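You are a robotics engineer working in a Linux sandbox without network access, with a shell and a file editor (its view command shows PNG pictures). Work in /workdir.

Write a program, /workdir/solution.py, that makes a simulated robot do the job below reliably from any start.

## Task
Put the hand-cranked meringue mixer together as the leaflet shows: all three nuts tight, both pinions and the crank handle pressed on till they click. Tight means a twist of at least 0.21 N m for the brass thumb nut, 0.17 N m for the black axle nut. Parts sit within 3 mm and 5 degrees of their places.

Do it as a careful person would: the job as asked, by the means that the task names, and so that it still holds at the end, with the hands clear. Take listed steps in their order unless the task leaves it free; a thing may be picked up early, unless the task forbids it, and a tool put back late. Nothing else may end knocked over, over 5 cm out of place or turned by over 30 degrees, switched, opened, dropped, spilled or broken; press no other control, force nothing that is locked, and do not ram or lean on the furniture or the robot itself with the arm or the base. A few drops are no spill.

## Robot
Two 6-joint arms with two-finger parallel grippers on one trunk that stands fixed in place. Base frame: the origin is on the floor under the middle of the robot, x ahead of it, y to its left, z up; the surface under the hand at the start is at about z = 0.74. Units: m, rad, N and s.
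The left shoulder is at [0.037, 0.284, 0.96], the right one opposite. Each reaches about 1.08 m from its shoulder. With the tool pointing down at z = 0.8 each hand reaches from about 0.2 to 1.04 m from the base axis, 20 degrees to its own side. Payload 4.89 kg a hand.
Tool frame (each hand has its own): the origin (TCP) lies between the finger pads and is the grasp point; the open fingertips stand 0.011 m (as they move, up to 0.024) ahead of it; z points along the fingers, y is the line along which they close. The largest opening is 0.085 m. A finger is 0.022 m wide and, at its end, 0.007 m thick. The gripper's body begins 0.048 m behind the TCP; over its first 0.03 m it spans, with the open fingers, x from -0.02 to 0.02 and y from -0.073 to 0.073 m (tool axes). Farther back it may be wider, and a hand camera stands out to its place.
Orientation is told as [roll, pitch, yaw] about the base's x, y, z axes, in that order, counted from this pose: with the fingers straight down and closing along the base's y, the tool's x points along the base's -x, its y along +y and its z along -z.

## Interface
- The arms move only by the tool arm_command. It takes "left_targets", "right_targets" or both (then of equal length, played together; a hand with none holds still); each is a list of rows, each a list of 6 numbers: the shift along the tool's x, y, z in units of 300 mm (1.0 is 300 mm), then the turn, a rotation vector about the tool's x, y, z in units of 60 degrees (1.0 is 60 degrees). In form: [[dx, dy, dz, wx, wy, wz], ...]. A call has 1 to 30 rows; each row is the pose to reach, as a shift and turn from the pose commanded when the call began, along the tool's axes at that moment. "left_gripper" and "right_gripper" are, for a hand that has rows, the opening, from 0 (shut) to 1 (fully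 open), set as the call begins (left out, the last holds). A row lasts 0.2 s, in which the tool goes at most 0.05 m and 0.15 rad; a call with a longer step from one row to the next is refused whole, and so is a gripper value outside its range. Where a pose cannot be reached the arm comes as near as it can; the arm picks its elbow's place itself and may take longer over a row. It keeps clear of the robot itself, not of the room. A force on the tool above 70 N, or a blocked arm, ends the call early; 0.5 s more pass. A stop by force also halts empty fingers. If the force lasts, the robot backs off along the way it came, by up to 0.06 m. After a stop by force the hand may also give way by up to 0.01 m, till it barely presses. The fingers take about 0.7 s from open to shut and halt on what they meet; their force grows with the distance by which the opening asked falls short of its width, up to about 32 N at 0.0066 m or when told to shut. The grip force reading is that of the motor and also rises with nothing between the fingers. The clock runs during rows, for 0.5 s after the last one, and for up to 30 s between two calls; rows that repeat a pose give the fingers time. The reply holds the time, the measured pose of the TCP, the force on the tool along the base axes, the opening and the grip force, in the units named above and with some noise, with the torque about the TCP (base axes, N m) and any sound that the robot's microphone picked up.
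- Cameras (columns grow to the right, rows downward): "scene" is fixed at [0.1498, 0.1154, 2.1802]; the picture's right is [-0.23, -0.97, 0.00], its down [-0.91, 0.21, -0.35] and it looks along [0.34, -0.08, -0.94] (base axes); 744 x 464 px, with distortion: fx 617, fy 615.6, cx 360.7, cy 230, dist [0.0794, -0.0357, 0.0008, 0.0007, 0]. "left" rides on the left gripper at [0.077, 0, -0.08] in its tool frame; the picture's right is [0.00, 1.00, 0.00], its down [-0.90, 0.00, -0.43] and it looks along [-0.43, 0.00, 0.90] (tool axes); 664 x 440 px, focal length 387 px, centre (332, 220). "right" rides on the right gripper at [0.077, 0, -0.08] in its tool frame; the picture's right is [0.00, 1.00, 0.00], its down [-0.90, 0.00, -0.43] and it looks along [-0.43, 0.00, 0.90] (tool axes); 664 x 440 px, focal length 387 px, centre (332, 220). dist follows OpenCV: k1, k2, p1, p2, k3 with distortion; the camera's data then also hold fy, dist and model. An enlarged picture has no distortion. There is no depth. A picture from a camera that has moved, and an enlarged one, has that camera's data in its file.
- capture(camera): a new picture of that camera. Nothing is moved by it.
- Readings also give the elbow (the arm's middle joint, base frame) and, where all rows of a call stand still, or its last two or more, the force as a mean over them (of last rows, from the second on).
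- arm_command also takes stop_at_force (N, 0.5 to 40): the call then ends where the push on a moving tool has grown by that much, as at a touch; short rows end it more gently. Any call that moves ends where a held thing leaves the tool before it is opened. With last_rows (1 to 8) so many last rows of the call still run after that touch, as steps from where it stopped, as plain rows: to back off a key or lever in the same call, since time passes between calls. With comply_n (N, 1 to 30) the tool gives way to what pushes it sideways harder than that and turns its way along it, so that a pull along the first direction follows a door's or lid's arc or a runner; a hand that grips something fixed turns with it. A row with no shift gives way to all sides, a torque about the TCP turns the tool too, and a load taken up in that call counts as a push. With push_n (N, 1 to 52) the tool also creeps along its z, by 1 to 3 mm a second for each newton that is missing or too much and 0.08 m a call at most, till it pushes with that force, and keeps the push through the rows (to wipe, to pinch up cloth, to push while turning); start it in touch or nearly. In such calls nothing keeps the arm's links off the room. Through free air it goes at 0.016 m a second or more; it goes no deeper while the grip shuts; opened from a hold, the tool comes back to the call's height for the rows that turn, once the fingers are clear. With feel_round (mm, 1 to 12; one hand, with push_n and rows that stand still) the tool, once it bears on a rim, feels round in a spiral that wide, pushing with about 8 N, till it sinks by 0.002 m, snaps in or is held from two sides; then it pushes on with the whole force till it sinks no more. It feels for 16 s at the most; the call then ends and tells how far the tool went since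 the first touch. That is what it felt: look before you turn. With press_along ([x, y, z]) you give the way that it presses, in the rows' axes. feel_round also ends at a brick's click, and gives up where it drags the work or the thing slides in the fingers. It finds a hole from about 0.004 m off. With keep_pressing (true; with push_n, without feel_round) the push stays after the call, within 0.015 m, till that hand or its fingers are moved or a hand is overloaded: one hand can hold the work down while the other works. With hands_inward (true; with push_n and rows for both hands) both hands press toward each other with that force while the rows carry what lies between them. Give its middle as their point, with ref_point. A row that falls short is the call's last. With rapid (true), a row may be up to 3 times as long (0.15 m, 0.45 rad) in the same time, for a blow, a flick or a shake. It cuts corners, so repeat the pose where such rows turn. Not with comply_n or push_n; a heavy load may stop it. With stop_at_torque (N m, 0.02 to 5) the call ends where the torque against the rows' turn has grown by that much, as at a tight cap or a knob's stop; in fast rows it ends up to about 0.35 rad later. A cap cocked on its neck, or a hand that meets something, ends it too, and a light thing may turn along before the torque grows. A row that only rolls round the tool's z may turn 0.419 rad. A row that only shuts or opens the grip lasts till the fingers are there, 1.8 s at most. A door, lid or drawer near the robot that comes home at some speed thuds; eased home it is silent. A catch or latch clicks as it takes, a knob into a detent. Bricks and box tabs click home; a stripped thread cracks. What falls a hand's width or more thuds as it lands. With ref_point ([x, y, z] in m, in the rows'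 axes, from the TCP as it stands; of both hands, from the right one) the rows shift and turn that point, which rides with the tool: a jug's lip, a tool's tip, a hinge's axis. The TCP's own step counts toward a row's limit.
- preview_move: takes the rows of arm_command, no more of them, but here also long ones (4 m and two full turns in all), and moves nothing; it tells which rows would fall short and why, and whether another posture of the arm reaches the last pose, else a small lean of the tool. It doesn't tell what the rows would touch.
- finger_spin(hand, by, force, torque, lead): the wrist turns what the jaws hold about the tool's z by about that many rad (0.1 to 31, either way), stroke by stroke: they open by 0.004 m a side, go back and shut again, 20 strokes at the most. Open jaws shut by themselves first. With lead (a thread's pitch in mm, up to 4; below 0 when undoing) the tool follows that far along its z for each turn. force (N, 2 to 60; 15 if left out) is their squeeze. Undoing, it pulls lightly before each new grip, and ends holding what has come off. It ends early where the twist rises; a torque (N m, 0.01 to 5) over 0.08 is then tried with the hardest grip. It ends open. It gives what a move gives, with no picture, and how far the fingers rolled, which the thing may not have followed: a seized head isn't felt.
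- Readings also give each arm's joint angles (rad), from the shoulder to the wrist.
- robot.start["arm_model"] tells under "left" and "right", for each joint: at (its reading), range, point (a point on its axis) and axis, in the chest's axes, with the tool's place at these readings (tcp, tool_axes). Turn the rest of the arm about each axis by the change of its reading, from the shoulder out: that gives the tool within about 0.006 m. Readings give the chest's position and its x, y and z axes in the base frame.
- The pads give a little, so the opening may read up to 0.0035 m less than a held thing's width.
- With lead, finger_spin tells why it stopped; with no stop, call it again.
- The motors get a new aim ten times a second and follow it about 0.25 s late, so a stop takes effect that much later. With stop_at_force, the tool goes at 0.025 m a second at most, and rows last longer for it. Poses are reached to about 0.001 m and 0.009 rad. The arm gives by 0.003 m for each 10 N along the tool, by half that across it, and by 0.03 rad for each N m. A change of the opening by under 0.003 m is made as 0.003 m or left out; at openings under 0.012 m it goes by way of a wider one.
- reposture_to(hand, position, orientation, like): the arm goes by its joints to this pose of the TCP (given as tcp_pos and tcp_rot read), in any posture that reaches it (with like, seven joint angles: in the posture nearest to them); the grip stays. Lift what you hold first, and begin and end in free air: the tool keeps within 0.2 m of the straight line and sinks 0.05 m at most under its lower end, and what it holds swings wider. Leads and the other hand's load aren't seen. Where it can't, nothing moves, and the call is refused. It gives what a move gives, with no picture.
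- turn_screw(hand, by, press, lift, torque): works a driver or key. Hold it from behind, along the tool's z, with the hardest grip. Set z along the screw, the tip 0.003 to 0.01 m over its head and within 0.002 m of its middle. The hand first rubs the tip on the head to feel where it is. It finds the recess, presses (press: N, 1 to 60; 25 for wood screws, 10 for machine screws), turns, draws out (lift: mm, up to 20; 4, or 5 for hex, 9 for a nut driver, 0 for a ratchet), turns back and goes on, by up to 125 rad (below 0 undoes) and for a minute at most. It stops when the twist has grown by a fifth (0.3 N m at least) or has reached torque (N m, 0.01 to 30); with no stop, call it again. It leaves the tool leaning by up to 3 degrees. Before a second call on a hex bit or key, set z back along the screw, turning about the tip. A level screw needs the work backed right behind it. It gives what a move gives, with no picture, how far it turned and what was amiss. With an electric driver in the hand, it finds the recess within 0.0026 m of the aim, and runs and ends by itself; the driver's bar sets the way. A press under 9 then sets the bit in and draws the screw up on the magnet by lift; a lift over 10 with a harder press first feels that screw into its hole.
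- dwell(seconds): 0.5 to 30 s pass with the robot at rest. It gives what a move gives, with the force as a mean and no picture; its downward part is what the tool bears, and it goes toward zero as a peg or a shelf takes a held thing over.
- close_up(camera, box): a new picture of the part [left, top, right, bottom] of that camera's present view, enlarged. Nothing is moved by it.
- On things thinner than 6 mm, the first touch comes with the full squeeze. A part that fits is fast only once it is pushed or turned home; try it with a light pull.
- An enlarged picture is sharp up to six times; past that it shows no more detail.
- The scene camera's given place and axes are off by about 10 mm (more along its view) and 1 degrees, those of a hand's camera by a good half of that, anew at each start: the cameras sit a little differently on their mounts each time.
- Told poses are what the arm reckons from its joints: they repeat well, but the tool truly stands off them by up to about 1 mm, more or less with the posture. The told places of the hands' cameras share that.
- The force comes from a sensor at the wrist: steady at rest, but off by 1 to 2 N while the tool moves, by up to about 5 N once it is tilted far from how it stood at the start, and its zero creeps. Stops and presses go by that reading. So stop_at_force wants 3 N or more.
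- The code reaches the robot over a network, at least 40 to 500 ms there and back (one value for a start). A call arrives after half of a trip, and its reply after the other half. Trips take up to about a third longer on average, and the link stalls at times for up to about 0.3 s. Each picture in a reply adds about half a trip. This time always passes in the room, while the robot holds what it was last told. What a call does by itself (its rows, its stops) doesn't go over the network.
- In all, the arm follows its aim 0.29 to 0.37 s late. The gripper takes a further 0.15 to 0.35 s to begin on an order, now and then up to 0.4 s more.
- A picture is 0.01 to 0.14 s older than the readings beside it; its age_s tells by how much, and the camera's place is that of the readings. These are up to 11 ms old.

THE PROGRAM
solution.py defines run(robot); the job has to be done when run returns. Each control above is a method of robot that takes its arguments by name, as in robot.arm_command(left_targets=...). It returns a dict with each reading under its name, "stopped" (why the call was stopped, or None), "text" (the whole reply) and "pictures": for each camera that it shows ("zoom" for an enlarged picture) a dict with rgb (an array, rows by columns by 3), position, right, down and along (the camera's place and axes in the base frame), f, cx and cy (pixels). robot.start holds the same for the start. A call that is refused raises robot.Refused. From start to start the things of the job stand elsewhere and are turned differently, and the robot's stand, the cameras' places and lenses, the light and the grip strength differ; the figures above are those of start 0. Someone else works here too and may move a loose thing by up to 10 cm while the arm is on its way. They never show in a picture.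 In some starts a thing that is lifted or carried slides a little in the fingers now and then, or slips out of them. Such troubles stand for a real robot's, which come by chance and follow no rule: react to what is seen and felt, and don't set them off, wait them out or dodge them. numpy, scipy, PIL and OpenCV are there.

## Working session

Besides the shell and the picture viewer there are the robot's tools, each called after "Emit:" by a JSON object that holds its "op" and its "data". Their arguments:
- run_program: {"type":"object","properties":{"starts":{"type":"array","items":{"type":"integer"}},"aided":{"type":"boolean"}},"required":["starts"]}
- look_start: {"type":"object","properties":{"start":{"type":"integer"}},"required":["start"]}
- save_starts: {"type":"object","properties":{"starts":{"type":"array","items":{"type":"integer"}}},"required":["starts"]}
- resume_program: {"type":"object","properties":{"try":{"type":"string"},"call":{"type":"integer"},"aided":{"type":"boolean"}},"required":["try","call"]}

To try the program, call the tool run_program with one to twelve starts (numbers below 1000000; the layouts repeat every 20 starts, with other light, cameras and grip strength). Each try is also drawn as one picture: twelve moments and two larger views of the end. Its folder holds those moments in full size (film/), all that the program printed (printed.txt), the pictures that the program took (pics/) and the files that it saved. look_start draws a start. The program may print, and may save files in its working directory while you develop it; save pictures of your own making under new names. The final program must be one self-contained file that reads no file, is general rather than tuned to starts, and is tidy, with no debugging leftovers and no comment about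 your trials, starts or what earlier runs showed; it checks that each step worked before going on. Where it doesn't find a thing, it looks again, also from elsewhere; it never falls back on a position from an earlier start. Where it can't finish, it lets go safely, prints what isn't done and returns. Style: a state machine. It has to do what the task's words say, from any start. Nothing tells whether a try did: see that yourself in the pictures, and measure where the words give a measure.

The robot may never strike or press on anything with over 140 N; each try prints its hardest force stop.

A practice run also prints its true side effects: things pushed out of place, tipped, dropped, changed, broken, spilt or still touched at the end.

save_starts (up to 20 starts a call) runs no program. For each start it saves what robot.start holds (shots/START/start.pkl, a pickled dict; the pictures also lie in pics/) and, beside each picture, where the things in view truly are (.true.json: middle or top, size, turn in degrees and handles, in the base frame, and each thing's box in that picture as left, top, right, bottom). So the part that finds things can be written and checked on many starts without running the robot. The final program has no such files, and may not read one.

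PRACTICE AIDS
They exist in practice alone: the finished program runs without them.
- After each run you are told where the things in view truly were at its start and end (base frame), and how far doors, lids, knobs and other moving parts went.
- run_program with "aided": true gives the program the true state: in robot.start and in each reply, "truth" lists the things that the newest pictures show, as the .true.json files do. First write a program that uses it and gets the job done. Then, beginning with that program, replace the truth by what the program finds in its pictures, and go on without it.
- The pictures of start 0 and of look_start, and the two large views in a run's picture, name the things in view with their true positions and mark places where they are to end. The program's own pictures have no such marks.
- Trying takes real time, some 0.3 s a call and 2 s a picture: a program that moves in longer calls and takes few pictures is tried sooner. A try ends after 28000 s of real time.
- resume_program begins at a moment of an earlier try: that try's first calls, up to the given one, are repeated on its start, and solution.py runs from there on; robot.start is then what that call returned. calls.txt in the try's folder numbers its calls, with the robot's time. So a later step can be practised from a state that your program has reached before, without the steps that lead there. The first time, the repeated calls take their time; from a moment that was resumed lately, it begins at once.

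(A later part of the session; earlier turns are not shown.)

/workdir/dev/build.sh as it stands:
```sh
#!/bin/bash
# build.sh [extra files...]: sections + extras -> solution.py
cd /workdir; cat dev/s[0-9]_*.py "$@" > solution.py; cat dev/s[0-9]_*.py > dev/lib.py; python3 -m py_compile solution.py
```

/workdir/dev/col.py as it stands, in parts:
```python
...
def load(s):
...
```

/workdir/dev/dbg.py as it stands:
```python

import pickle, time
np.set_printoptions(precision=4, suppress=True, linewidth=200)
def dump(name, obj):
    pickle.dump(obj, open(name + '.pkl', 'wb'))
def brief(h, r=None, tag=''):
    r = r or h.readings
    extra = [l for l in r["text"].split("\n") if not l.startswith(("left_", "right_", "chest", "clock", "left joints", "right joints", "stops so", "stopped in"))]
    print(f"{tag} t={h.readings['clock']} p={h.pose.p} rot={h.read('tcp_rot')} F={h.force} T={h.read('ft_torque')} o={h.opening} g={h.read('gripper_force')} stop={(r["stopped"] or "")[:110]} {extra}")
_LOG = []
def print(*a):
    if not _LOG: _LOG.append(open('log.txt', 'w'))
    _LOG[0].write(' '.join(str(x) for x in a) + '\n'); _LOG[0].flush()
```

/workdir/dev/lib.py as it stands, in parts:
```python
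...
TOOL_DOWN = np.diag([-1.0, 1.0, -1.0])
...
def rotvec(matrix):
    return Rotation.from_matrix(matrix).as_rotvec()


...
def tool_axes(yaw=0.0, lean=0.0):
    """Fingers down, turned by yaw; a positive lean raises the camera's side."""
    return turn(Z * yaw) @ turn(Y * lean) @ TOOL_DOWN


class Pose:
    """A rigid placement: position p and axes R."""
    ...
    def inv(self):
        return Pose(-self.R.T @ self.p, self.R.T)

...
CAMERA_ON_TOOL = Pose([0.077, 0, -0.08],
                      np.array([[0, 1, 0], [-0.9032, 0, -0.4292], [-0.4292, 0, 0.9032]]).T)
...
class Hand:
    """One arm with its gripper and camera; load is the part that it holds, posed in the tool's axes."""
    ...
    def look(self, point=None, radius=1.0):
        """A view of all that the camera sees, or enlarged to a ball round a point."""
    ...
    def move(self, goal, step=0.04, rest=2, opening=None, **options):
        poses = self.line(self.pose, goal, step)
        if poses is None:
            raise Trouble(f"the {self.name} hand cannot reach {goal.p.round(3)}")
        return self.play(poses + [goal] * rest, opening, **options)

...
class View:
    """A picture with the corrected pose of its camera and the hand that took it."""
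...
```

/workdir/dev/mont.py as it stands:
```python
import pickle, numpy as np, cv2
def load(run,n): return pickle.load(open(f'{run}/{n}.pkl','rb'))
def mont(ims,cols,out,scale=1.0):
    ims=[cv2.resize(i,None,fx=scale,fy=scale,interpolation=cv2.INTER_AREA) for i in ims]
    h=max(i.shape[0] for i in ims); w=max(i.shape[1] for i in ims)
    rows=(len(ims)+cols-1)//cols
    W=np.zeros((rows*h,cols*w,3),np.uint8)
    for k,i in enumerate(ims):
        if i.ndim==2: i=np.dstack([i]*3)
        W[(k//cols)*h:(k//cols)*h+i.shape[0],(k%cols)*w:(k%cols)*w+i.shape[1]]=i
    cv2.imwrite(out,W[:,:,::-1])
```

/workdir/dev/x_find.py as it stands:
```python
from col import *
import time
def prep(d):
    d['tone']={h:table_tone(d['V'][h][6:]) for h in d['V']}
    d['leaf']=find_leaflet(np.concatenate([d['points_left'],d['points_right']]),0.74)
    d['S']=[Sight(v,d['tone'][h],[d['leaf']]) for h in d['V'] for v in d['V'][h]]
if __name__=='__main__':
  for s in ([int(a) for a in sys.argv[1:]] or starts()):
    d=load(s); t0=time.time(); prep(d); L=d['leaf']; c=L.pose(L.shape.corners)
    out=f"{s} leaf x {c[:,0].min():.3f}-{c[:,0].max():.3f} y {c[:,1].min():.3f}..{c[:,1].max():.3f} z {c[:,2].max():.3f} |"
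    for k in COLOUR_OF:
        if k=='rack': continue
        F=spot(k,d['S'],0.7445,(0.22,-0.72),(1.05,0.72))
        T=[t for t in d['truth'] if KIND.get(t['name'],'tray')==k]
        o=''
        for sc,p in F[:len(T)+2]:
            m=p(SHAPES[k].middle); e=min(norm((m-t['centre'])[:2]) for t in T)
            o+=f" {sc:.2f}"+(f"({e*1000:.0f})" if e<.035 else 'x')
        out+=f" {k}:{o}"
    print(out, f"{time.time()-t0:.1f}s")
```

```bash
cd /workdir/dev; cat > a.py <<'E'
from st import *
for r in ('010_start28','010_start31','010_start39','010_start50'):
    print(r)
    for f in sorted(glob.glob(f'/workdir/runs/{r}/state*.pkl'))[:22]:
        d=pickle.load(open(f,'rb')); print('  ',f[-8:-4],d['hand'][0],[np.round(h[2]*1000,1).tolist() for h in d['hands']],end=';')
    print()
for s in range(0,20,2):
    st=pickle.load(open(f'/workdir/shots/{s}/start.pkl','rb'))
    out=[]
    for n in ('left','right'):
        p=st['pictures'][n]; T=Pose(st[n+'_tcp_pos'],Rotation.from_euler('xyz',st[n+'_tcp_rot']).as_matrix()@TOOL_DOWN)
        v=View(p,CAMERA_ON_TOOL,0.085); d=T.inv@v.tool
        out+= [np.round(d.p*1000,2),np.round(rotvec(d.R)*1000,1)]
    print(s,*out)
E
python3 a.py; cat /workdir/runs/011_start50/pics/*zoom*.json | head -60
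```

```text
010_start28
   0044 r [[-0.3, -0.7, 0.8], [1.0, 0.2, -0.2]];   0068 l [[-0.2, -0.7, 1.1], [1.0, 0.2, -0.2]];   0095 l [[-0.4, -0.5, 0.7], [1.0, 0.2, -0.2]];   0119 l [[-0.2, -0.7, 0.6], [1.0, 0.2, -0.2]];   0156 r [[-0.2, -0.7, 0.6], [0.8, 0.3, -0.4]];   0192 r [[-0.2, -0.7, 0.6], [1.0, 0.1, -0.7]];   0215 r [[-0.2, -0.7, 0.6], [0.9, 0.4, -0.3]];   0238 r [[-0.2, -0.7, 0.6], [1.0, 0.1, -0.3]];   0273 r [[-0.2, -0.7, 0.6], [1.0, 0.4, -0.4]];   0310 r [[-0.2, -0.7, 0.6], [0.7, 0.1, -0.6]];   0335 r [[-0.2, -0.7, 0.6], [1.0, 0.1, -0.3]];   0359 r [[-0.2, -0.7, 0.6], [0.8, 0.1, -0.7]];   0382 r [[-0.2, -0.7, 0.6], [0.8, -0.1, -0.8]];   0416 r [[-0.2, -0.7, 0.6], [0.6, 0.3, -0.4]];   0437 r [[-0.2, -0.7, 0.6], [0.6, 0.1, -0.1]];   0457 r [[-0.2, -0.7, 0.6], [0.9, 0.2, -0.3]];   0518 l [[-0.4, -0.5, 1.0], [1.0, 0.1, -0.4]];   0538 r [[-0.4, -0.5, 1.0], [0.9, 0.3, -0.1]];   0599 l [[-0.3, -0.4, 1.0], [0.9, 0.4, -0.0]];   0645 r [[-0.1, -0.7, 0.8], [1.2, 0.3, -0.2]];   0688 l [[-0.4, -0.8, 0.9], [1.1, -0.1, -0.2]];   0729 r [[0.0, -0.4, 0.6], [1.0, 0.0, -0.2]];
010_start31
   0044 r [[-0.5, -0.0, 0.4], [0.6, -0.3, -0.3]];   0069 l [[-0.5, 0.3, 0.7], [0.6, -0.3, -0.3]];   0092 l [[-0.4, 0.0, 0.8], [0.6, -0.3, -0.3]];   0116 l [[-0.4, 0.1, 0.8], [0.6, -0.3, -0.3]];   0155 r [[-0.4, 0.1, 0.8], [0.6, -0.3, -0.4]];   0188 r [[-0.4, 0.1, 0.8], [0.8, 0.1, -0.5]];   0211 r [[-0.4, 0.1, 0.8], [0.8, -0.3, -0.4]];   0234 r [[-0.4, 0.1, 0.8], [0.7, 0.1, -0.5]];   0268 r [[-0.4, 0.1, 0.8], [1.1, -0.2, -0.3]];   0303 r [[-0.4, 0.1, 0.8], [0.7, -0.6, -0.2]];   0326 r [[-0.4, 0.1, 0.8], [0.9, -0.2, -0.3]];   0349 r [[-0.4, 0.1, 0.8], [0.6, -0.1, -0.3]];   0372 r [[-0.4, 0.1, 0.8], [0.8, -0.1, -0.5]];   0406 r [[-0.4, 0.1, 0.8], [0.5, -0.2, -0.4]];
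010_start39
   0044 r [[-0.5, 0.8, 0.3], [0.5, -0.6, -0.4]];   0068 l [[-0.3, 0.6, 0.5], [0.5, -0.6, -0.4]];   0123 r [[-0.5, 0.7, 0.7], [0.6, -0.2, -0.0]];   0148 l [[-0.2, 0.7, 0.3], [0.6, -0.2, -0.0]];   0172 l [[-0.2, 0.5, 0.7], [0.6, -0.2, -0.0]];   0210 r [[-0.2, 0.5, 0.7], [0.4, -0.4, -0.3]];   0249 r [[-0.2, 0.5, 0.7], [0.4, -0.5, -0.3]];   0272 r [[-0.2, 0.5, 0.7], [0.7, -0.2, -0.4]];   0295 r [[-0.2, 0.5, 0.7], [0.5, -0.5, -0.2]];   0329 r [[-0.2, 0.5, 0.7], [0.5, -0.1, -0.2]];   0366 r [[-0.2, 0.5, 0.7], [0.4, -0.2, -0.4]];   0408 l [[0.1, 0.5, 0.8], [0.5, -0.4, -0.1]];   0468 l [[0.1, 0.5, 0.2], [0.5, -0.1, -0.2]];   0507 r [[-0.1, 0.9, 0.6], [0.6, -0.7, -0.4]];   0530 r [[-0.1, 0.9, 0.6], [0.5, -0.3, 0.0]];   0554 r [[-0.1, 0.9, 0.6], [0.6, -0.4, -0.4]];   0596 l [[-0.4, 0.4, 0.7], [0.6, -0.7, -0.1]];   0639 r [[-0.2, 0.3, 0.6], [0.8, -0.4, -0.2]];   0662 r [[-0.2, 0.3, 0.6], [0.3, -0.3, -0.1]];   0696 r [[-0.2, 0.3, 0.6], [0.4, -0.1, -0.3]];
010_start50
   0044 r [[0.8, 0.2, 0.7], [0.6, 0.2, -2.5]];   0069 l [[1.1, 0.0, 0.6], [0.6, 0.2, -2.5]];   0095 l [[0.5, -0.2, 0.8], [0.6, 0.2, -2.5]];   0119 l [[0.9, -0.0, 0.8], [0.6, 0.2, -2.5]];   0159 r [[0.9, -0.0, 0.8], [0.3, 0.9, -2.5]];   0195 r [[0.9, -0.0, 0.8], [0.5, 0.7, -2.6]];   0218 r [[0.9, -0.0, 0.8], [0.6, -0.2, -2.6]];   0242 r [[0.9, -0.0, 0.8], [0.7, 0.1, -2.3]];   0275 r [[0.9, -0.0, 0.8], [0.7, 0.1, -2.8]];   0315 r [[0.9, -0.0, 0.8], [0.8, 0.2, -2.8]];   0338 r [[0.9, -0.0, 0.8], [0.9, -0.2, -2.7]];   0364 r [[0.9, -0.0, 0.8], [-1.6, -0.9, -2.6]];   0378 r [[0.9, -0.0, 0.8], [0.6, -0.1, -2.5]];   0392 r [[0.9, -0.0, 0.8], [0.9, -0.1, -2.5]];   0406 r [[0.9, -0.0, 0.8], [0.8, -0.6, -2.6]];   0420 r [[0.9, -0.0, 0.8], [0.4, -0.1, -2.5]];
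0 [-0.06  0.73 -0.35] [-0.2  0.  -0.2] [ 0.01 -0.48  0.71] [-1.2  0.1 -0.3]
2 [-0.6   0.42 -0.9 ] [-0.2  0.   0.6] [ 0.48 -0.35  0.18] [-1.7 -0.2  1.1]
4 [ 1.36 -0.21 -0.04] [ 0.9 -1.8 -0.9] [-0.67  0.41  0.34] [ 1.1 -2.1 -1.2]
6 [-0.84  0.15 -0.44] [-0.7 -1.8  0.1] [0.54 0.2  0.35] [-1.  -1.2 -0.5]
8 [-0.59 -0.19 -0.58] [-0.5 -2.3  0.9] [0.08 0.32 0.38] [-0.3 -1.5 -0.6]
10 [-0.66 -0.05 -0.66] [-1.8 -0.1 -1.8] [1.89 0.42 0.8 ] [-1.5 -2.1 -0.6]
12 [-0.17 -0.7  -0.67] [ 0.2 -2.2 -0.2] [-0.43  0.56  0.07] [ 0.2 -2.4 -0.4]
14 [-0.24  0.69 -0.54] [ 1.9 -0.5  0.1] [ 0.26 -0.67  0.36] [ 2.1 -0.5 -1.3]
16 [-0.07 -0.51 -0.77] [ 0.  -0.9  1.4] [-0.62  0.3   0.18] [ 0.  -1.6  1.3]
18 [ 0.36 -0.23 -0.64] [ 0.8  0.3 -0.5] [-0.89  0.31  0.31] [-0.6 -1.1 -0.8]
{"position": [0.5671, -0.3775, 0.8592], "right": [0.004, 1.0, -0.0056], "down": [0.896, -0.0011, 0.444], "along": [0.444, -0.0068, -0.896], "f": 1102.3, "cx": 333.4, "cy": -5.1, "age_s": 0.034}{"position": [0.5672, -0.3769, 0.8612], "right": [0.004, 1.0, -0.0051], "down": [0.896, -0.0013, 0.4441], "along": [0.4441, -0.0063, -0.896], "f": 1102.3, "cx": 333.4, "cy": -5.1, "age_s": 0.018}{"position": [0.5672, -0.3768, 0.8615], "right": [0.0041, 1.0, -0.0059], "down": [0.896, -0.001, 0.4441], "along": [0.4441, -0.0071, -0.896], "f": 1102.3, "cx": 333.4, "cy": -5.1, "age_s": 0.025}
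```

```bash
cd /workdir; for s in 28 31 39 50; do echo == $s; grep -m1 "table" runs/010_start$s/log.txt | cut -c1-70; grep -A3 "PRESS pinion" runs/010_start$s/log.txt | cut -c1-120 | grep -v PRESS | head -4; grep "_hand_" runs/010_start$s/log.txt | grep -v -e bowl -e ring | sed -e 's/.*_hand_\([a-z]*\).*heart=\(\[[^]]*\]\).*/\1\2/' | awk 'NR%2==1' | tr '\n' ' '; echo; done; cd dev; cat > a.py <<'E'
from st import *
for r,n in (('010_start28',215),('010_start31',211),('010_start39',272),('010_start50',218)):
    d=pickle.load(open(f'/workdir/runs/{r}/state{n:04d}.pkl','rb'))
    print(r,[(np.round((h[0]-CAMERA_ON_TOOL.p)*1000,1),np.round(rotvec(h[1]@CAMERA_ON_TOOL.R.T)*1000,1)) for h in d['hands']])
E
python3 a.py
```

```text
== 28
    table 0.7410608327702131 stand [562.5, -26.1, 741.1] -0.1 [('bridg
    #265 arm_command {'stop_at_force': 4} p=[563.7, -0.9, 897.7] F=[-0.5, -0.7, 1.1] o=0.0112 stopped in row 10 (right h
    #266 arm_command {'push_n': 12} p=[563.9, -0.8, 897.5] F=[-3.2, -2.4, 13.4] o=0.0112  
    #267 arm_command {'push_n': 20} p=[564.1, -0.6, 897.3] F=[-3.9, -2.9, 19.7] o=0.0112  
--
bridge[-0.2, -0.3, 21.3] thumbnut[0.4, 0.2, 20.9] thumbnut[0.6, 0.1, 20.7] thumbnut[-0.0, 0.2, 21.2] beater[0.5, 0.1, 34.6] beater[0.6, 0.4, 34.6] pinion[0.4, 0.2, 23.0] pinion[0.0, 0.2, 22.7] spacer[-0.1, 0.1, 22.4] gear[0.4, 0.2, 28.0] washer[-0.5, 0.2, 21.5] capnut[1.1, 0.2, 17.3] handle[0.2, -0.1, 29.5] handle[-15.6, 0.0, 22.8] handle[-16.8, 0.3, 26.0] 
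== 31
    table 0.7396890059452017 stand [572.8, -9.5, 739.7] -3.8 [('bridge
    #261 arm_command {'stop_at_force': 4} p=[575.1, 14.8, 897.9] F=[0.4, 0.4, 0.0] o=0.0111 stopped in row 9 (right hand
    #262 arm_command {'push_n': 12} p=[575.6, 14.9, 897.6] F=[-0.5, -0.6, 12.4] o=0.0111  
    #263 arm_command {'push_n': 20} p=[575.3, 14.6, 896.5] F=[-3.2, -2.3, 20.7] o=0.0111  ['heard: snap']
--
bridge[-0.0, 0.1, 21.3] thumbnut[-0.2, 0.2, 20.5] thumbnut[-0.2, 0.2, 20.6] thumbnut[-0.4, 0.2, 21.3] beater[0.5, 0.2, 33.9] beater[-0.3, 0.0, 34.7] pinion[0.1, 0.1, 22.8] pinion[-0.1, 0.2, 21.3] spacer[0.2, 0.1, 22.5] gear[-0.3, 0.2, 28.5] washer[0.3, 0.1, 20.3] capnut[0.6, 0.2, 16.3] handle[-11.5, 0.3, 25.6] 
== 39
    table 0.7397326087069559 stand [610.7, 28.2, 739.7] -2.3 [('bridge
    #322 arm_command {'stop_at_force': 4} p=[613.2, 52.5, 898.0] F=[0.2, 0.0, 1.4] o=0.0105 stopped in row 10 (right han
    #323 arm_command {'push_n': 12} p=[613.2, 52.6, 897.8] F=[-1.2, -1.4, 11.9] o=0.0105  
    #324 arm_command {'push_n': 20} p=[613.2, 52.6, 896.7] F=[-3.1, -2.9, 18.5] o=0.0109  ['heard: snap']
--
bridge[-0.2, -0.2, 21.2] thumbnut[0.0, 0.2, 21.6] thumbnut[0.2, 0.2, 21.3] thumbnut[0.1, 0.2, 20.5] beater[0.9, 0.2, 34.0] beater[0.4, 0.5, 35.0] pinion[0.8, 0.2, 21.4] pinion[-1.1, 0.2, 23.7] spacer[-0.1, 0.2, 20.9] spacer[0.5, 0.2, 20.3] gear[0.5, 0.2, 27.1] washer[0.4, 0.2, 21.5] capnut[2.0, 0.2, 17.4] handle[-12.7, 0.4, 27.4] 
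== 50
    table 0.7392513780570609 stand [555.2, -120.6, 739.3] -0.1 [('brid
    #269 arm_command {'stop_at_force': 4} p=[554.9, -98.2, 895.7] F=[1.3, 1.2, 0.8] o=0.0112 stopped in row 10 (right ha
    #270 arm_command {'push_n': 12} p=[555.0, -97.8, 894.8] F=[-1.4, -0.1, 11.3] o=0.0112  ['heard: snap']
    o063_ref_beater s=0.88 c=0.91 n=182 d=[0.4, -0.0, 0.1] r=[0.0, -0.4, 0.0]
--
bridge[0.3, -0.1, 21.0] thumbnut[-0.3, -0.1, 20.8] thumbnut[0.3, -0.2, 20.4] beater[1.0, -0.7, 40.4] beater[1.1, -0.1, 34.2] pinion[0.3, -0.2, 21.0] pinion[0.3, -0.2, 20.7] pinion[0.4, -0.2, 20.6] spacer[0.3, -0.2, 21.7] gear[0.3, 0.0, 28.1] 
010_start28 [(array([ 8.1, -3.2, -5.1]), array([-1.8,  3.2, -4.8])), (array([ 2.4,  3.8, -0.5]), array([-12.7,  -9. ,  -1.4]))]
010_start31 [(array([ 2.1,  1.2, -2.2]), array([6.7, 0. , 0.2])), (array([ 1.8,  0.9, -3.4]), array([ 2.3, -4.9,  0.4]))]
010_start39 [(array([ 4.3,  2.7, -3.9]), array([-11.3,  -4.5,   1.4])), (array([-2.6,  0.5,  3.6]), array([-1. , -3.8, -1.4]))]
010_start50 [(array([-4.6,  5.7, -0.9]), array([-2.4,  7.1, -4.4])), (array([  6.8,  -5.2, -15.2]), array([-6.4, -9.8,  7.5]))]
```

```bash
cd /workdir; cat > dev/t_b.py <<'E'

import builtins
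def run(robot):
    rd=dict(robot.start)
    for name in ('left','right'):
        h=Hand(robot,name,rd); A=[];b=[];rs=[]
        for x,y,z,yaw,lean in ((.5,.3,1.0,0,0),(.5,.3,1.0,1.5,0),(.5,.3,1.0,-1.5,0),(.7,.3,1.0,0,0),(.6,.25,1.0,0,.7),(.5,.3,1.0,0,-.6),(.4,.4,1.0,2.6*h.side,0),(.4,.4,1.0,0,0)):
            h.bias=np.zeros(3)
            try: h.move(Pose((x,y*h.side,z),tool_axes(yaw,lean)))
            except Trouble as t: builtins.print(t); continue
            v=h.look(); h.bias=np.zeros(3); T=h.pose
            A.append(np.hstack([np.eye(3),T.R])); b.append((v.tool.p-T.p)*1000); rs.append((T.R,rotvec(v.tool.R@T.R.T)*1000))
        A=np.vstack(A); b=np.concatenate(b); x=np.linalg.lstsq(A,b,rcond=None)[0]
        r=np.concatenate([q[1] for q in rs]); xr=np.linalg.lstsq(A,r,rcond=None)[0]
        builtins.print(name,'base',x[:3].round(2),'tool',x[3:].round(2),'res',(A@x-b).std().round(2),'| rot base',xr[:3].round(1),'tool',xr[3:].round(1),'res',(A@xr-r).std().round(1))
E
dev/build.sh dev/dbg.py dev/t_b.py
```

```text
(no output)
```

Emit:
{"op": "run_program", "data": {"starts": [50,28,39]}}

```text
start 50: the program ran to its end; ended at 68 s after 34 calls; force stops 0; side effects: none; picture: runs/012_start50/film.png
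truly, at the start (base frame, m): beater stand middle [0.555, -0.12, 0.801], turned -90.0 degrees; bowl ring middle [0.528, 0.109, 0.757], turned 89.0 degrees; copper bowl middle [0.502, 0.275, 0.787], turned 149.0 degrees; bridge middle [0.683, 0.124, 0.786], turned -102.0 degrees; balloon beater middle [0.731, -0.284, 0.798], turned 88.0 degrees; balloon beater middle [0.715, -0.409, 0.798], turned 89.0 degrees; spacer middle [0.585, -0.378, 0.755], turned -102.0 degrees; big gear middle [0.506, -0.545, 0.763], turned 37.0 degrees; washer middle [0.646, -0.377, 0.759], turned 89.0 degrees; brass thumb nut middle [0.495, -0.33, 0.756], turned 53.0 degrees; pinion middle [0.569, -0.329, 0.755], turned -94.0 degrees; brass thumb nut middle [0.592, -0.281, 0.756], turned -5.0 degrees; pinion middle [0.557, -0.43, 0.755], turned 103.0 degrees; black axle nut middle [0.608, -0.473, 0.757], turned 7.0 degrees; crank handle middle [0.375, -0.413, 0.75], turned -169.0 degrees; drying board middle [0.62, -0.412, 0.761], turned -91.0 degrees
truly, at the end (base frame, m): beater stand middle [0.555, -0.12, 0.801], turned -90.0 degrees; bowl ring middle [0.528, 0.109, 0.757], turned 89.0 degrees; copper bowl middle [0.502, 0.275, 0.787], turned 149.0 degrees; bridge middle [0.683, 0.124, 0.786], turned -102.0 degrees; balloon beater middle [0.731, -0.284, 0.798], turned 88.0 degrees; balloon beater middle [0.715, -0.409, 0.798], turned 89.0 degrees; spacer middle [0.585, -0.378, 0.755], turned -102.0 degrees; big gear middle [0.506, -0.545, 0.763], turned 37.0 degrees; washer middle [0.646, -0.377, 0.759], turned 89.0 degrees; brass thumb nut middle [0.495, -0.33, 0.756], turned 53.0 degrees; pinion middle [0.569, -0.329, 0.755], turned -94.0 degrees; brass thumb nut middle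 [0.592, -0.281, 0.756], turned -5.0 degrees; pinion middle [0.557, -0.43, 0.755], turned 103.0 degrees; black axle nut middle [0.608, -0.473, 0.757], turned 7.0 degrees; crank handle middle [0.375, -0.413, 0.75], turned -169.0 degrees; drying board middle [0.62, -0.412, 0.761], turned -91.0 degrees
left base [0.74 0.03 0.55] tool [-0.14 -0.02 -0.25] res 0.16 | rot base [-0.9 -0.9  0.2] tool [ 0.6 -1.  -0.2] res 0.4
right base [-0.75 -0.04 -0.48] tool [-1.35 -0.04  2.12] res 0.17 | rot base [-0.8 -1.3  0.1] tool [ 0.  -0.7 -0.2] res 0.6

start 28: the program ran to its end; ended at 80 s after 34 calls; force stops 0; side effects: none; picture: runs/012_start28/film.png
truly, at the start (base frame, m): beater stand middle [0.563, -0.025, 0.801], turned -90.0 degrees; bowl ring middle [0.562, 0.162, 0.757], turned -165.0 degrees; copper bowl middle [0.469, 0.335, 0.787], turned 70.0 degrees; bridge middle [0.688, 0.255, 0.786], turned -91.0 degrees; balloon beater middle [0.693, -0.215, 0.798], turned 90.0 degrees; balloon beater middle [0.692, -0.3, 0.798], turned 90.0 degrees; spacer middle [0.657, -0.116, 0.746], turned 20.0 degrees; big gear middle [0.515, -0.453, 0.762], turned -65.0 degrees; washer middle [0.623, -0.27, 0.759], turned 90.0 degrees; brass thumb nut middle [0.469, -0.216, 0.756], turned 123.0 degrees; pinion middle [0.725, -0.145, 0.746], turned -160.0 degrees; brass thumb nut middle [0.478, -0.286, 0.756], turned 136.0 degrees; pinion middle [0.586, -0.251, 0.755], turned 174.0 degrees; black axle nut middle [0.529, -0.337, 0.757], turned 160.0 degrees; crank handle middle [0.758, -0.404, 0.754], turned 132.0 degrees; drying board middle [0.597, -0.305, 0.761], turned -90.0 degrees
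truly, at the end (base frame, m): beater stand middle [0.563, -0.025, 0.801], turned -90.0 degrees; bowl ring middle [0.562, 0.162, 0.757], turned -165.0 degrees; copper bowl middle [0.469, 0.335, 0.787], turned 70.0 degrees; bridge middle [0.688, 0.255, 0.786], turned -91.0 degrees; balloon beater middle [0.693, -0.215, 0.798], turned 90.0 degrees; balloon beater middle [0.692, -0.3, 0.798], turned 90.0 degrees; spacer middle [0.657, -0.116, 0.746], turned 20.0 degrees; big gear middle [0.515, -0.453, 0.762], turned -65.0 degrees; washer middle [0.623, -0.27, 0.759], turned 90.0 degrees; brass thumb nut middle [0.469, -0.216, 0.756], turned 123.0 degrees; pinion middle [0.725, -0.145, 0.746], turned -160.0 degrees; brass thumb nut middle [0.478, -0.286, 0.756], turned 136.0 degrees; pinion middle [0.586, -0.251, 0.755], turned 174.0 degrees; black axle nut middle [0.529, -0.337, 0.757], turned 160.0 degrees; crank handle middle [0.758, -0.404, 0.754], turned 132.0 degrees; drying board middle [0.597, -0.305, 0.761], turned -90.0 degrees
left base [-0.38 -0.52  0.87] tool [-0.14 -0.03  0.07] res 0.13 | rot base [-1.1 -0.2  0.8] tool [-0.  -0.9  0.7] res 0.4
right base [ 0.61  0.25 -0.04] tool [-0.21 -0.07  0.13] res 0.18 | rot base [-0.6  0.   0.8] tool [ 0.1 -1.   0.9] res 0.6

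start 39: the program ran to its end; ended at 67 s after 34 calls; force stops 0; side effects: none; picture: runs/012_start39/film.png
truly, at the start (base frame, m): beater stand middle [0.611, 0.028, 0.801], turned -92.0 degrees; bowl ring middle [0.594, 0.217, 0.757], turned 173.0 degrees; copper bowl middle [0.521, 0.418, 0.787], turned 115.0 degrees; bridge middle [0.73, 0.296, 0.786], turned -93.0 degrees; balloon beater middle [0.765, -0.16, 0.798], turned 90.0 degrees; balloon beater middle [0.57, -0.275, 0.798], turned 124.0 degrees; spacer middle [0.752, -0.088, 0.746], turned 175.0 degrees; big gear middle [0.616, -0.367, 0.763], turned 2.0 degrees; washer middle [0.695, -0.215, 0.759], turned 90.0 degrees; brass thumb nut middle [0.701, -0.164, 0.756], turned -178.0 degrees; pinion middle [0.618, -0.115, 0.755], turned 9.0 degrees; brass thumb nut middle [0.565, -0.215, 0.756], turned 90.0 degrees; pinion middle [0.675, -0.253, 0.755], turned 78.0 degrees; black axle nut middle [0.813, -0.365, 0.757], turned 134.0 degrees; crank handle middle [0.716, -0.34, 0.759], turned 66.0 degrees; drying board middle [0.67, -0.25, 0.761], turned -90.0 degrees
truly, at the end (base frame, m): beater stand middle [0.611, 0.028, 0.801], turned -92.0 degrees; bowl ring middle [0.594, 0.217, 0.757], turned 173.0 degrees; copper bowl middle [0.521, 0.418, 0.787], turned 115.0 degrees; bridge middle [0.73, 0.296, 0.786], turned -93.0 degrees; balloon beater middle [0.765, -0.16, 0.798], turned 90.0 degrees; balloon beater middle [0.57, -0.275, 0.798], turned 124.0 degrees; spacer middle [0.752, -0.088, 0.746], turned 175.0 degrees; big gear middle [0.616, -0.367, 0.763], turned 2.0 degrees; washer middle [0.695, -0.215, 0.759], turned 90.0 degrees; brass thumb nut middle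 [0.701, -0.164, 0.756], turned -178.0 degrees; pinion middle [0.618, -0.115, 0.755], turned 9.0 degrees; brass thumb nut middle [0.565, -0.215, 0.756], turned 90.0 degrees; pinion middle [0.675, -0.253, 0.755], turned 78.0 degrees; black axle nut middle [0.813, -0.365, 0.757], turned 134.0 degrees; crank handle middle [0.716, -0.34, 0.759], turned 66.0 degrees; drying board middle [0.649, 0.3, 0.749], turned -93.0 degrees
left base [-0.29  0.31  0.38] tool [-0.1   0.19 -0.16] res 0.13 | rot base [ 0.5 -0.1  2.6] tool [-0.2 -0.9  1.5] res 0.6
right base [ 0.31 -0.47 -0.32] tool [-0.19  0.1  -0.19] res 0.17 | rot base [ 1.1 -0.4  2.4] tool [ 0.5 -1.2  0.6] res 0.4
```

```bash
cd /workdir; awk '/FIND handle/{f=1} f' runs/010_start28/log.txt | cut -c1-210 | head -90
```

```text
[1479s #416] FIND handle (13) right
    o110_find_handle s=0.86 c=0.76 n=390 at=[757.1, -402.9, 753.6] tilt=98 d=[-0.0, 0.7, -1.1]
    grasp right pitch=72 lean=26 yaw=-148 h=[45.5, 3.0] o=0.0365 cpu=8
[1493s #421] PICK handle (13) right
    o112_ref_handle s=0.88 c=0.36 n=136 d=[1.3, 0.5, 0.8] r=[0.1, -0.2, 0.0]
    #427 arm_command {'stop_at_force': 5} p=[780.9, -388.2, 769.9] F=[0.1, -1.1, 0.9] o=0.0372  
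    o113_hand_handle s=0.93 c=0.23 n=112 d=[0.1, 0.2, -1.0] r=[-0.4, 0.1, -0.3] heart=[-14.9, 0.3, 24.8] pitch=72.1 o=0.0228
  !! Askew cannot make out how the handle lies in the fingers
[1521s #430] RECOVER handle (13) right
Trying again: cannot make out how the handle lies in the fingers.
[1526s #431] SET_DOWN handle (13) right
    #435 arm_command {'stop_at_force': 4} p=[398.1, -147.8, 793.2] F=[-0.5, -1.2, 3.7] o=0.0228 stopped in row 6 (right hand): the force on the tool changed by as muc  load=[-259.9, -110.1, -131.6]
[1544s #437] FIND handle (13) right
    o114_find_handle s=0.88 c=0.38 n=242 at=[379.9, -139.6, 767.5] tilt=0 d=[0.2, 0.4, -1.6]
    grasp right pitch=0 lean=0 yaw=-0 h=[45.5, 8.5] o=0.0365 cpu=1
[1556s #442] PICK handle (13) right
    o116_ref_handle s=0.89 c=0.36 n=119 d=[-0.0, 0.1, 0.2] r=[0.1, 0.2, -0.0]
    #447 arm_command {'stop_at_force': 5} p=[379.9, -139.0, 800.1] F=[0.1, -0.6, 1.4] o=0.0364  
    o117_hand_handle s=0.93 c=0.23 n=121 d=[0.5, -0.3, -1.2] r=[1.1, -0.1, -0.1] heart=[0.2, -0.1, 29.5] pitch=0.4 o=0.0228
  !! Askew cannot make out how the handle lies in the fingers
[1575s #450] RECOVER handle (13) right
Trying again: cannot make out how the handle lies in the fingers.
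[1580s #451] SET_DOWN handle (13) right
    #455 arm_command {'stop_at_force': 4} p=[379.8, -140.5, 800.1] F=[-0.3, -0.1, 1.2] o=0.0228 stopped in row 7 (right hand): the force on the tool changed by as muc  load=[-259.7, -110.6, -133.2]
[1594s #457] FIND handle (13) right
    o118_find_handle s=0.89 c=0.39 n=242 at=[380.5, -141.6, 767.0] tilt=0 d=[0.5, -1.2, -0.6]
    grasp right pitch=0 lean=0 yaw=30 h=[45.5, 8.5] o=0.0365 cpu=1
[1604s #462] PICK handle (13) right
    o120_ref_handle s=0.88 c=0.46 n=118 d=[-0.2, 0.1, 0.3] r=[0.2, 0.1, -0.0]
    #467 arm_command {'stop_at_force': 5} p=[381.1, -141.4, 800.1] F=[0.0, -0.6, 1.5] o=0.0368  
    o121_hand_handle s=0.95 c=0.26 n=121 d=[0.5, 0.2, -1.9] r=[-0.4, -0.2, 0.0] heart=[1.3, 0.3, 29.4] pitch=-0.2 o=0.0228
  !! Askew cannot make out how the handle lies in the fingers
[1623s #470] RECOVER handle (13) right
Trying again: cannot make out how the handle lies in the fingers.
[1628s #471] SET_DOWN handle (13) right
    #473 arm_command {'stop_at_force': 7} p=[380.9, -140.3, 838.0] F=[0.5, -1.1, 0.6] o=0.0 stopped in row 2 (right hand): the held thing left the tool; the comma  load=[-259.6, -110.3, -95.9]
  !! Lost the handle slipped out of the fingers
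[1634s #473] RECOVER handle (13) right
Trying again: the handle slipped out of the fingers.
[1639s #475] SURVEY handle (13) right
    table 0.7403793494194383 stand [563.0, -25.5, 740.4] 0.1 [('handle', [347.1, -141.0])]
[1729s #518] FIND handle (13) left
    o122_find_handle s=0.89 c=0.71 n=282 at=[350.1, -140.7, 749.7] tilt=84 d=[1.1, 0.4, -2.1]
    grasp right pitch=81 lean=3 yaw=-4 h=[45.5, 3.0] o=0.0365 cpu=28
[1746s #524] PICK handle (13) right
    o124_ref_handle s=0.92 c=0.62 n=139 d=[0.2, 0.4, 0.2] r=[-0.0, -0.4, 0.0]
    #529 arm_command {'stop_at_force': 5} p=[331.4, -138.7, 772.4] F=[-0.5, -0.3, 0.9] o=0.0364  
    o125_hand_handle s=0.95 c=0.47 n=124 d=[0.2, -0.1, -0.5] r=[-0.1, -0.0, 0.5] heart=[-15.6, 0.0, 22.8] pitch=81.4 o=0.0228
[1793s #532] CARRY handle (13) right
[1793s #532] SET_DOWN handle (13) right
    o126_hand_handle s=0.90 c=0.45 n=123 d=[0.7, 0.0, -0.8] r=[-0.2, 0.4, 0.2] heart=[-14.9, 0.0, 22.1] pitch=81.0 o=0.0228
    #536 arm_command {'stop_at_force': 4} p=[361.2, -220.3, 772.0] F=[-0.5, -0.4, 0.3] o=0.0228 stopped in row 6 (right hand): the force on the tool changed by as muc  load=[-229.9, -191.3, -120.3]
[1807s #538] FIND handle (13) right
    o127_find_handle s=0.90 c=0.72 n=282 at=[384.3, -221.2, 749.7] tilt=84 d=[3.1, -0.8, -2.6]
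    grasp right pitch=72 lean=19 yaw=1 h=[49.0, 3.0] o=0.0305 cpu=15
[1817s #543] PICK handle (13) right
    o129_ref_handle s=0.85 c=0.62 n=136 d=[-0.2, 0.4, 0.3] r=[0.0, 0.0, 0.0]
    #549 arm_command {'stop_at_force': 5} p=[359.4, -216.0, 772.3] F=[-1.0, 0.0, 0.2] o=0.0304  
    o130_hand_handle s=0.90 c=0.37 n=99 d=[0.6, 0.5, -1.3] r=[-1.3, -0.2, 0.2] heart=[-16.8, 0.3, 26.0] pitch=72.2 o=0.022
[1852s #552] CARRY handle (13) right
[1852s #552] SET_DOWN handle (13) right
    o131_hand_handle s=0.98 c=0.21 n=97 d=[0.8, 0.0, -0.8] r=[-0.1, 0.2, 0.0] heart=[-16.0, 0.3, 25.2] pitch=72.0 o=0.022
  !! Askew cannot make out how the handle lies in the fingers
[1856s #554] RECOVER handle (13) right
Trying again: cannot make out how the handle lies in the fingers.
[1862s #555] SET_DOWN handle (13) right
    #556 arm_command {} p=[399.9, -220.3, 874.0] F=[-0.5, -1.5, 2.8] o=0.0 stopped in row 7 (right hand): the held thing left the tool; the comma ['heard: thud'] load=[-259.1, -190.5, -52.6]
  !! Lost the handle slipped out of the fingers
[1864s #556] RECOVER handle (13) right
Trying again: the handle slipped out of the fingers.
    #557 arm_command {} p=[443.0, -220.6, 887.6] F=[-0.6, -0.6, 1.6] o=0.0  ['heard: thud, thud']
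[1869s #558] SURVEY handle (13) right
    table 0.7410955706958167 stand [562.7, -25.8, 741.1] -0.3 [('handle', [458.2, -32.6])]
[1955s #599] FIND handle (13) left
    o132_find_handle s=0.44 c=0.01 n=366 at=[467.5, -25.8, 906.7] tilt=160 d=[9.0, 6.3, 6.2]
  !! Lost the handle is not where it was
[1970s #604] RECOVER handle (13) left
Trying again: the handle is not where it was.
[1970s #604] SURVEY handle (13) left
    table 0.742600988492469 stand [563.0, -25.1, 742.6] -0.4 []
[2053s #645] FIND handle (13) right
  !! Lost no handle is to be seen
[2053s #645] RECOVER handle (13) right
Trying again: no handle is to be seen.
[2053s #645] SURVEY handle (13) right
    table 0.7405409731846445 stand [563.4, -25.5, 740.5] -0.3 []
[2146s #688] FIND handle (13) left
  !! Lost no handle is to be seen
[2146s #688] RECOVER handle (13) left
Trying again: no handle is to be seen.
```

```bash
cd /workdir; grep -n -B9 -A3 "slipped out" runs/010_start39/log.txt | grep -v -e "Trying" -e "^--" | cut -c1-200 | head -50; grep -h "_hand_" runs/010_start*/log.txt | awk '{print $1,$2,$3,$5,$6,$7,$8,$9,$10}' | awk -F'[][]' '{split($2,a,","); split($4,b,","); m=sqrt(a[1]^2+a[2]^2+a[3]^2); r=sqrt(b[1]^2+b[2]^2); if (m>1.9||r>3) print}' | head -40
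```

```text
18-[171s #68] FIND bowl (1) left
19-    o008_find_bowl s=0.86 c=0.92 n=542 at=[520.6, 417.9, 787.6] tilt=0 d=[0.1, 0.1, 1.6]
20-    grasp left pitch=0 lean=0 yaw=-0 h=[67.0, 10.0] o=0.018000000000000002 cpu=1
21-[182s #73] PICK bowl (1) left
22-    o010_ref_bowl s=0.92 c=0.88 n=214 d=[0.3, 0.3, -0.5] r=[-0.0, -0.4, -0.0]
23-    #79 arm_command {'stop_at_force': 5} p=[520.9, 358.7, 831.5] F=[0.5, -0.1, 0.2] o=0.0178  
24-    o011_hand_bowl s=0.74 c=0.85 n=126 d=[-0.8, 0.2, 5.2] r=[-0.3, -0.2, 0.6] heart=[-1.4, 60.3, 49.5] pitch=0.4 o=0.0038
25-[199s #82] CARRY bowl (1) left
26-    #83 arm_command {} p=[520.9, 358.4, 968.6] F=[0.2, 0.2, -0.4] o=0.0 stopped in row 6 (left hand): the held thing left the tool; the comman  load=[-89.4, 390.8, 119.7]
27:  !! Lost the bowl slipped out of the fingers
28-[201s #83] RECOVER bowl (1) left
30-[203s #84] SURVEY bowl (1) left
31-    table 0.7397030894940183 stand [610.9, 27.7, 739.7] -2.4 [('bridge', [713.7, 297.1]), ('bowl', [523.2, 430.9]), ('gear', [616.9, -366.4]), ('beater', [570.7, -274.9]), ('beater', [765.3, -159.9
32-[267s #123] FIND bowl (1) right
198-[1177s #414] PICK spacer (9) right
199-    o084_ref_spacer s=0.88 c=0.58 n=167 d=[-0.5, -0.5, 0.6] r=[-0.2, -0.0, -0.0]
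200-    #419 arm_command {'stop_at_force': 5} p=[751.9, -88.7, 767.9] F=[0.6, 0.1, 0.0] o=0.0347  
201-    o085_hand_spacer s=0.92 c=0.23 n=126 d=[-0.2, 0.2, -0.2] r=[-0.1, 0.2, 0.0] heart=[-0.1, 0.2, 20.9] pitch=-0.6 o=0.0206
202-  !! Askew cannot make out how the spacer lies in the fingers
203-[1198s #422] RECOVER spacer (9) right
205-[1203s #423] SET_DOWN spacer (9) right
206-    #424 arm_command {} p=[419.3, -159.9, 938.7] F=[0.4, 0.1, -0.2] o=0.0 stopped in row 15 (right hand): the held thing left the tool; the comm ['heard: thud'] load=[-237.2, -185.4, 60.9]
207:  !! Lost the spacer slipped out of the fingers
208-[1207s #424] RECOVER spacer (9) right
210-[1208s #425] SURVEY spacer (9) right
211-    table 0.7404586970639783 stand [610.9, 27.9, 740.5] -2.4 [('gear', [616.9, -366.6]), ('handle', [714.6, -340.8]), ('cap nut', [814.8, -365.2]), ('spacer', [1020.2, 278.7]), ('washer', [1038.5,
212-[1283s #468] FIND spacer (9) left
o012_hand_bowl s=0.77 c=0.77 d=[1.0, 0.8, 1.6] r=[-1.1, 1.5, 0.2]
o121_hand_handle s=0.95 c=0.26 d=[0.5, 0.2, -1.9] r=[-0.4, -0.2, 0.0]
o011_hand_bowl s=0.82 c=0.90 d=[0.1, 0.2, 4.4] r=[0.1, -0.0, 0.1]
o011_hand_bowl s=0.74 c=0.85 d=[-0.8, 0.2, 5.2] r=[-0.3, -0.2, 0.6]
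o015_hand_bowl s=0.71 c=0.86 d=[-2.0, -1.0, 3.8] r=[1.1, -0.9, 1.3]
o077_hand_pinion s=0.91 c=0.75 d=[0.1, -0.0, -2.7] r=[0.5, 0.4, -4.0]
o045_hand_beater s=0.59 c=0.65 d=[0.9, -1.2, 5.7] r=[1.1, -1.0, -0.8]
```

```bash
cd /workdir/dev; cat col.py x_stock.py; cat x_plan.py; grep -n -e "find_spacer" -e "find_washer" ../runs/010_start39/log.txt | cut -c1-160;  awk '/FIND handle/{f=1} f' ../runs/010_start39/log.txt | cut -c1-200 | head -30
```

```text
import os,sys,glob,pickle; sys.path.insert(0,'/workdir/dev')
from lib import *
from mont import mont
np.set_printoptions(precision=4, suppress=True, linewidth=200)
KIND={'balloon beater':'beater','big gear':'gear','black axle nut':'cap nut','bowl ring':'ring','brass thumb nut':'thumb nut','bridge':'bridge','copper bowl':'bowl','crank handle':'handle','pinion':'pinion','spacer':'spacer','washer':'washer','beater stand':'stand'}
def starts(): return sorted(int(p.split('start')[1].split('/')[0]) for p in glob.glob('/workdir/runs/*/col.pkl'))
def mk(d,mount):
    v=View.__new__(View); v.tool=Pose(*d['tool']); v.mount=mount; v.rgb=d['rgb']; v.opening=d['opening']; v.f=d['f']; v.centre=d['centre']; v.size=np.array(v.rgb.shape[1::-1]); return v
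def load(s):
    d=pickle.load(open(glob.glob(f'/workdir/runs/*_start{s}/col.pkl')[-1],'rb'))
    d['mount']={h:Pose(*d['mount_'+h]) for h in ('left','right')}
    c=f'/tmp/mount{s}.pkl'
    if not os.path.exists(c):
        M={h:calibrate([View(v['pic'],CAMERA_ON_TOOL,v['opening']) for v in d['views'] if v['hand']==h]) for h in ('left','right')}
        pickle.dump({h:(m.p,m.R,P) for h,(m,P) in M.items()},open(c,'wb'))
    for h,(p,R,P) in pickle.load(open(c,'rb')).items(): d['mount'][h]=Pose(p,R); d['points_'+h]=P
    d['V']={h:[View(v['pic'],d['mount'][h],v['opening']) for v in d['views'] if v['hand']==h] for h in ('left','right')}
    for p in d['pairs']: p['V']=[mk(v,d['mount'][p['hand']]) for v in p['views']]; p['kind']=KIND[p['truth']['name']]
    return d
from x_find import *
from multiprocessing import Pool
WANT=['ring','bowl','bridge','thumb nut','thumb nut','beater','beater','pinion','pinion','spacer','gear','washer','cap nut','handle']
def one(s):
    d=load(s); prep(d); t0=time.time(); B=Bench(0.74); B.leaflet=d['leaf']; B.take_stock(d['S'],WANT); o=f'{s} {time.time()-t0:.0f}s table {B.table:.4f} bare {len(B.bare)}'
    for t in d['truth']:
        if t['name']=='leaflet': continue
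        k=KIND.get(t['name'],'board'); C=[x for x in B.things if x.kind==k]
        if not C: o+=f' MISS {k}'; continue
        mid=lambda x:x.pose((x.shape.low+x.shape.high)/2)
        x=min(C,key=lambda x:norm(mid(x)-t['centre'])); e=norm((mid(x)-t['centre'])[:2 if k=='board' else 3])*1000; a=np.degrees(angle_between(x.pose.axis,Z))
        da=abs(a-t['tilt']) if k not in('pinion','spacer','washer') else abs(min(a,180-a)-min(t['tilt'],180-t['tilt']))
        if e>4 or da>15: o+=f" | {k} {e:.0f}mm {a:.0f}/{t['tilt']}"
    bs=[b for b in B.fittings if b.kind=='board']; cups=[b for b in B.fittings if b.kind=='cup']; b=min(bs,key=lambda b:b.pose.p[1])
    if max(norm((c.pose.p-b.pose.p)[:2]-w) for c,w in zip(cups,CUPS[:,:2]))>0.02: o+=' CUPS?'
    pickle.dump((B,d['arm_model'],d['readings'],d['mount']),open(f'/tmp/bench{s}.pkl','wb'))
    return o
if __name__=='__main__':
    cv2.setNumThreads(1)
    print('\n'.join(Pool(2).map(one,[int(a) for a in sys.argv[1:]] or starts())))
from col import *
import time, lib
from multiprocessing import Pool
class Fake:
    class Refused(Exception): pass
def one(s):
    B,model,rd,mounts=pickle.load(open(f'/tmp/bench{s}.pkl','rb'))
    for t in B.things:
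        if t.kind in SHAPES: t.shape=SHAPES[t.kind]
    r=Fake(); r.start=dict(rd,arm_model=model,pictures={h:dict(rgb=np.zeros((440,664,3)),f=387) for h in mounts})
    J=Job(r); J.bench=B; out=f'{s}:'
    def put(h,p,o=None):
        J.hand.readings[h.name+'_tcp_pos']=p.p; J.hand.readings[h.name+'_tcp_rot']=Rotation.from_matrix(p.R@TOOL_DOWN).as_euler('xyz')
        if o is not None: J.hand.readings[h.name+'_opening']=o
    def go(goal,tag):
        try: J.obstacles().route(goal,J.hand.load); e=''
        except Trouble: e=f' NOROUTE({tag})'
        put(J.hand,goal); return e
    J.use=lambda h:(put(J.hand,parking(J.hand)) if h is not J.hand else 0,setattr(J,'hand',h))
    for h in J.hands: h.mount=mounts[h.name]; put(h,parking(h),0.085)
    for t in B.loose:
        if t.shape.paint_reach<.03: t.margin=0.8*MM
    T0=time.time()
    for J.done,step in enumerate(STEPS):
        part=J.part=sorted((t for t in B.loose if t.kind==step.kind),key=lambda t:-t.pose.axis[2])[0]; part.margin=.8*MM
        if GRIPS[part.kind].reversible and part.pose.axis[2]<0: part.pose=part.pose@Pose(Z*part.shape.height,turn(X*np.pi))
        o=''; t0=time.time()
        for rep in range(4):
            side=part.heart[1]-B.mixer[0].pose.p[1]+0.06*J.hand.side; hands=sorted(J.hands,key=lambda h:-h.side*side)
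            hand,poses=next(((h,p) for h in hands if (p:=lookouts(B,h,part))),(None,None))
            if hand is None: o+=' NOLOOK'; hand=hands[0]; poses=[]
            J.use(hand); put(hand,hand.pose,0.085)
            for p in poses: o+=go(p,'look')
            try: J.choose_grasp(sorted(hands,key=lambda h:h is not hand))
            except Trouble: o+=f' NOGRASP tilt {np.degrees(np.arccos(part.pose.axis[2])):.0f}'; break
            g=J.grasp; h=J.hand; put(h,h.pose,g.opening); o+=go(g.tool.shifted(-g.tool.axis*HOVER),'hover')
            gap=J.obstacles(part).gaps(g.tool,g.opening,GRIPS[part.kind].width*MM).min()
            if abs(g.style[0])>.01 or gap<.001 or h is not hand: o+=f" {h.name[0]} pitch {np.degrees(g.style[0]):.0f} lean {np.degrees(angle_between(g.tool.axis,-Z)):.0f} gap {gap*1000:.1f}"
            h.load=Thing(part.kind,part.shape,g.held); B.loose.remove(part); put(h,g.tool.shifted(Z*(0.05 if part.kind=='beater' else .03)),GRIPS[part.kind].width*MM)
            cost,tool=onto_seat(J.obstacles(),h.load,J.seat_pose(step.rest+1.5),step.entry*MM)
            if cost<np.inf:
                o+=go(tool.shifted(Z*(step.entry-step.rest+11)*MM),'seat'); put(h,tool.shifted(Z*0.06)); h.load=None; B.loose.append(part); break
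            tool=onto_table(J.obstacles(),h.load,B.free_spots(h,h.load))[1]
            if tool is None: o+=' NOTABLE'; h.load=None; B.loose.append(part); break
            o+=' ->table'+go(tool.shifted(Z*.03),'table'); part.pose=tool@h.load.pose; h.load=None; B.loose.append(part); put(h,tool.shifted(-tool.axis*.05))
        J.resume=lambda:0; J.accept(J.seat_pose()); part.pose=J.seat_pose()
        if time.time()-t0>25: o+=f' {time.time()-t0:.0f}s'
        if o: out+=f' | {step.kind}{o}'
    return out+f' [{time.time()-T0:.0f}s]'
if __name__=='__main__':
    cv2.setNumThreads(1)
    for o in Pool(2).imap(one,[int(a) for a in sys.argv[1:]] or starts()): print(o,flush=True)
87:    o037_find_washer s=0.74 c=0.77 n=285 at=[695.9, -214.6, 759.5] tilt=178 d=[0.3, 0.2, -0.4]
196:    o082_find_spacer s=0.63 c=0.66 n=336 at=[752.9, -87.9, 746.7] tilt=180 d=[-0.1, -0.1, -0.6]
219:    o086_find_spacer s=0.82 c=0.69 n=336 at=[445.6, -232.5, 746.7] tilt=0 d=[-0.4, -0.1, -0.9]
261:    o100_find_washer s=0.68 c=0.73 n=284 at=[695.9, -214.8, 759.6] tilt=179 d=[0.1, 0.2, 0.8]
[1891s #696] FIND handle (13) right
    o118_find_handle s=0.86 c=0.65 n=334 at=[713.2, -338.1, 760.0] tilt=84 d=[-2.4, 1.6, 0.8]
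    grasp right pitch=63 lean=21 yaw=64 h=[45.5, 3.0] o=0.0365 cpu=4
[1902s #701] PICK handle (13) right
    o120_ref_handle s=0.89 c=0.60 n=126 d=[-0.5, -0.3, -0.5] r=[0.1, -0.1, -0.1]
    #707 arm_command {'stop_at_force': 5} p=[701.6, -361.1, 781.2] F=[0.7, 0.0, 0.1] o=0.0367  
    o121_hand_handle s=0.92 c=0.41 n=76 d=[0.3, 0.5, 0.4] r=[-1.2, -0.2, 1.0] heart=[-13.9, 0.2, 28.4] pitch=63.1 o=0.0224
[1923s #710] CARRY handle (13) right
    o122_hand_handle s=0.77 c=0.59 n=79 d=[1.2, 0.1, -1.0] r=[-0.5, -0.2, 0.6] heart=[-12.7, 0.4, 27.4] pitch=63.3 o=0.0224
    o123_ref_gear s=0.86 c=0.43 n=131 d=[0.7, -0.5, 0.0] r=[-0.0, 0.0, 0.1]
[1932s #714] SEAT handle (13) right
    #717 arm_command {'stop_at_force': 4} p=[702.6, 11.1, 927.1] F=[0.8, 3.5, 1.9] o=0.0224 stopped in row 10 (right hand): the force on the tool changed by as mu  load=[0.0, 0.4, 0.5]
  !! Trouble the right hand cannot reach [ 0.731 -0.017  0.947]
[1940s #718] RECOVER handle (13) right
Trying again: the right hand cannot reach [ 0.731 -0.017  0.947].
  !! Trouble the right hand cannot reach [ 0.731 -0.017  0.947]
[1940s #718] RECOVER handle (13) right
Trying again: the right hand cannot reach [ 0.731 -0.017  0.947].
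  !! Trouble the right hand cannot reach [ 0.731 -0.017  0.947]
[1940s #718] RECOVER handle (13) right
Trying again: the right hand cannot reach [ 0.731 -0.017  0.947].
  !! Trouble the right hand cannot reach [ 0.731 -0.017  0.947]
[1940s #718] RECOVER handle (13) right
Trying again: the right hand cannot reach [ 0.731 -0.017  0.947].
  !! Trouble the right hand cannot reach [ 0.731 -0.017  0.947]
[1940s #718] RECOVER handle (13) right
Trying again: the right hand cannot reach [ 0.731 -0.017  0.947].
  !! Trouble the right hand cannot reach [ 0.731 -0.017  0.947]
[1940s #718] RECOVER handle (13) right
Trying again: the right hand cannot reach [ 0.731 -0.017  0.947].
```

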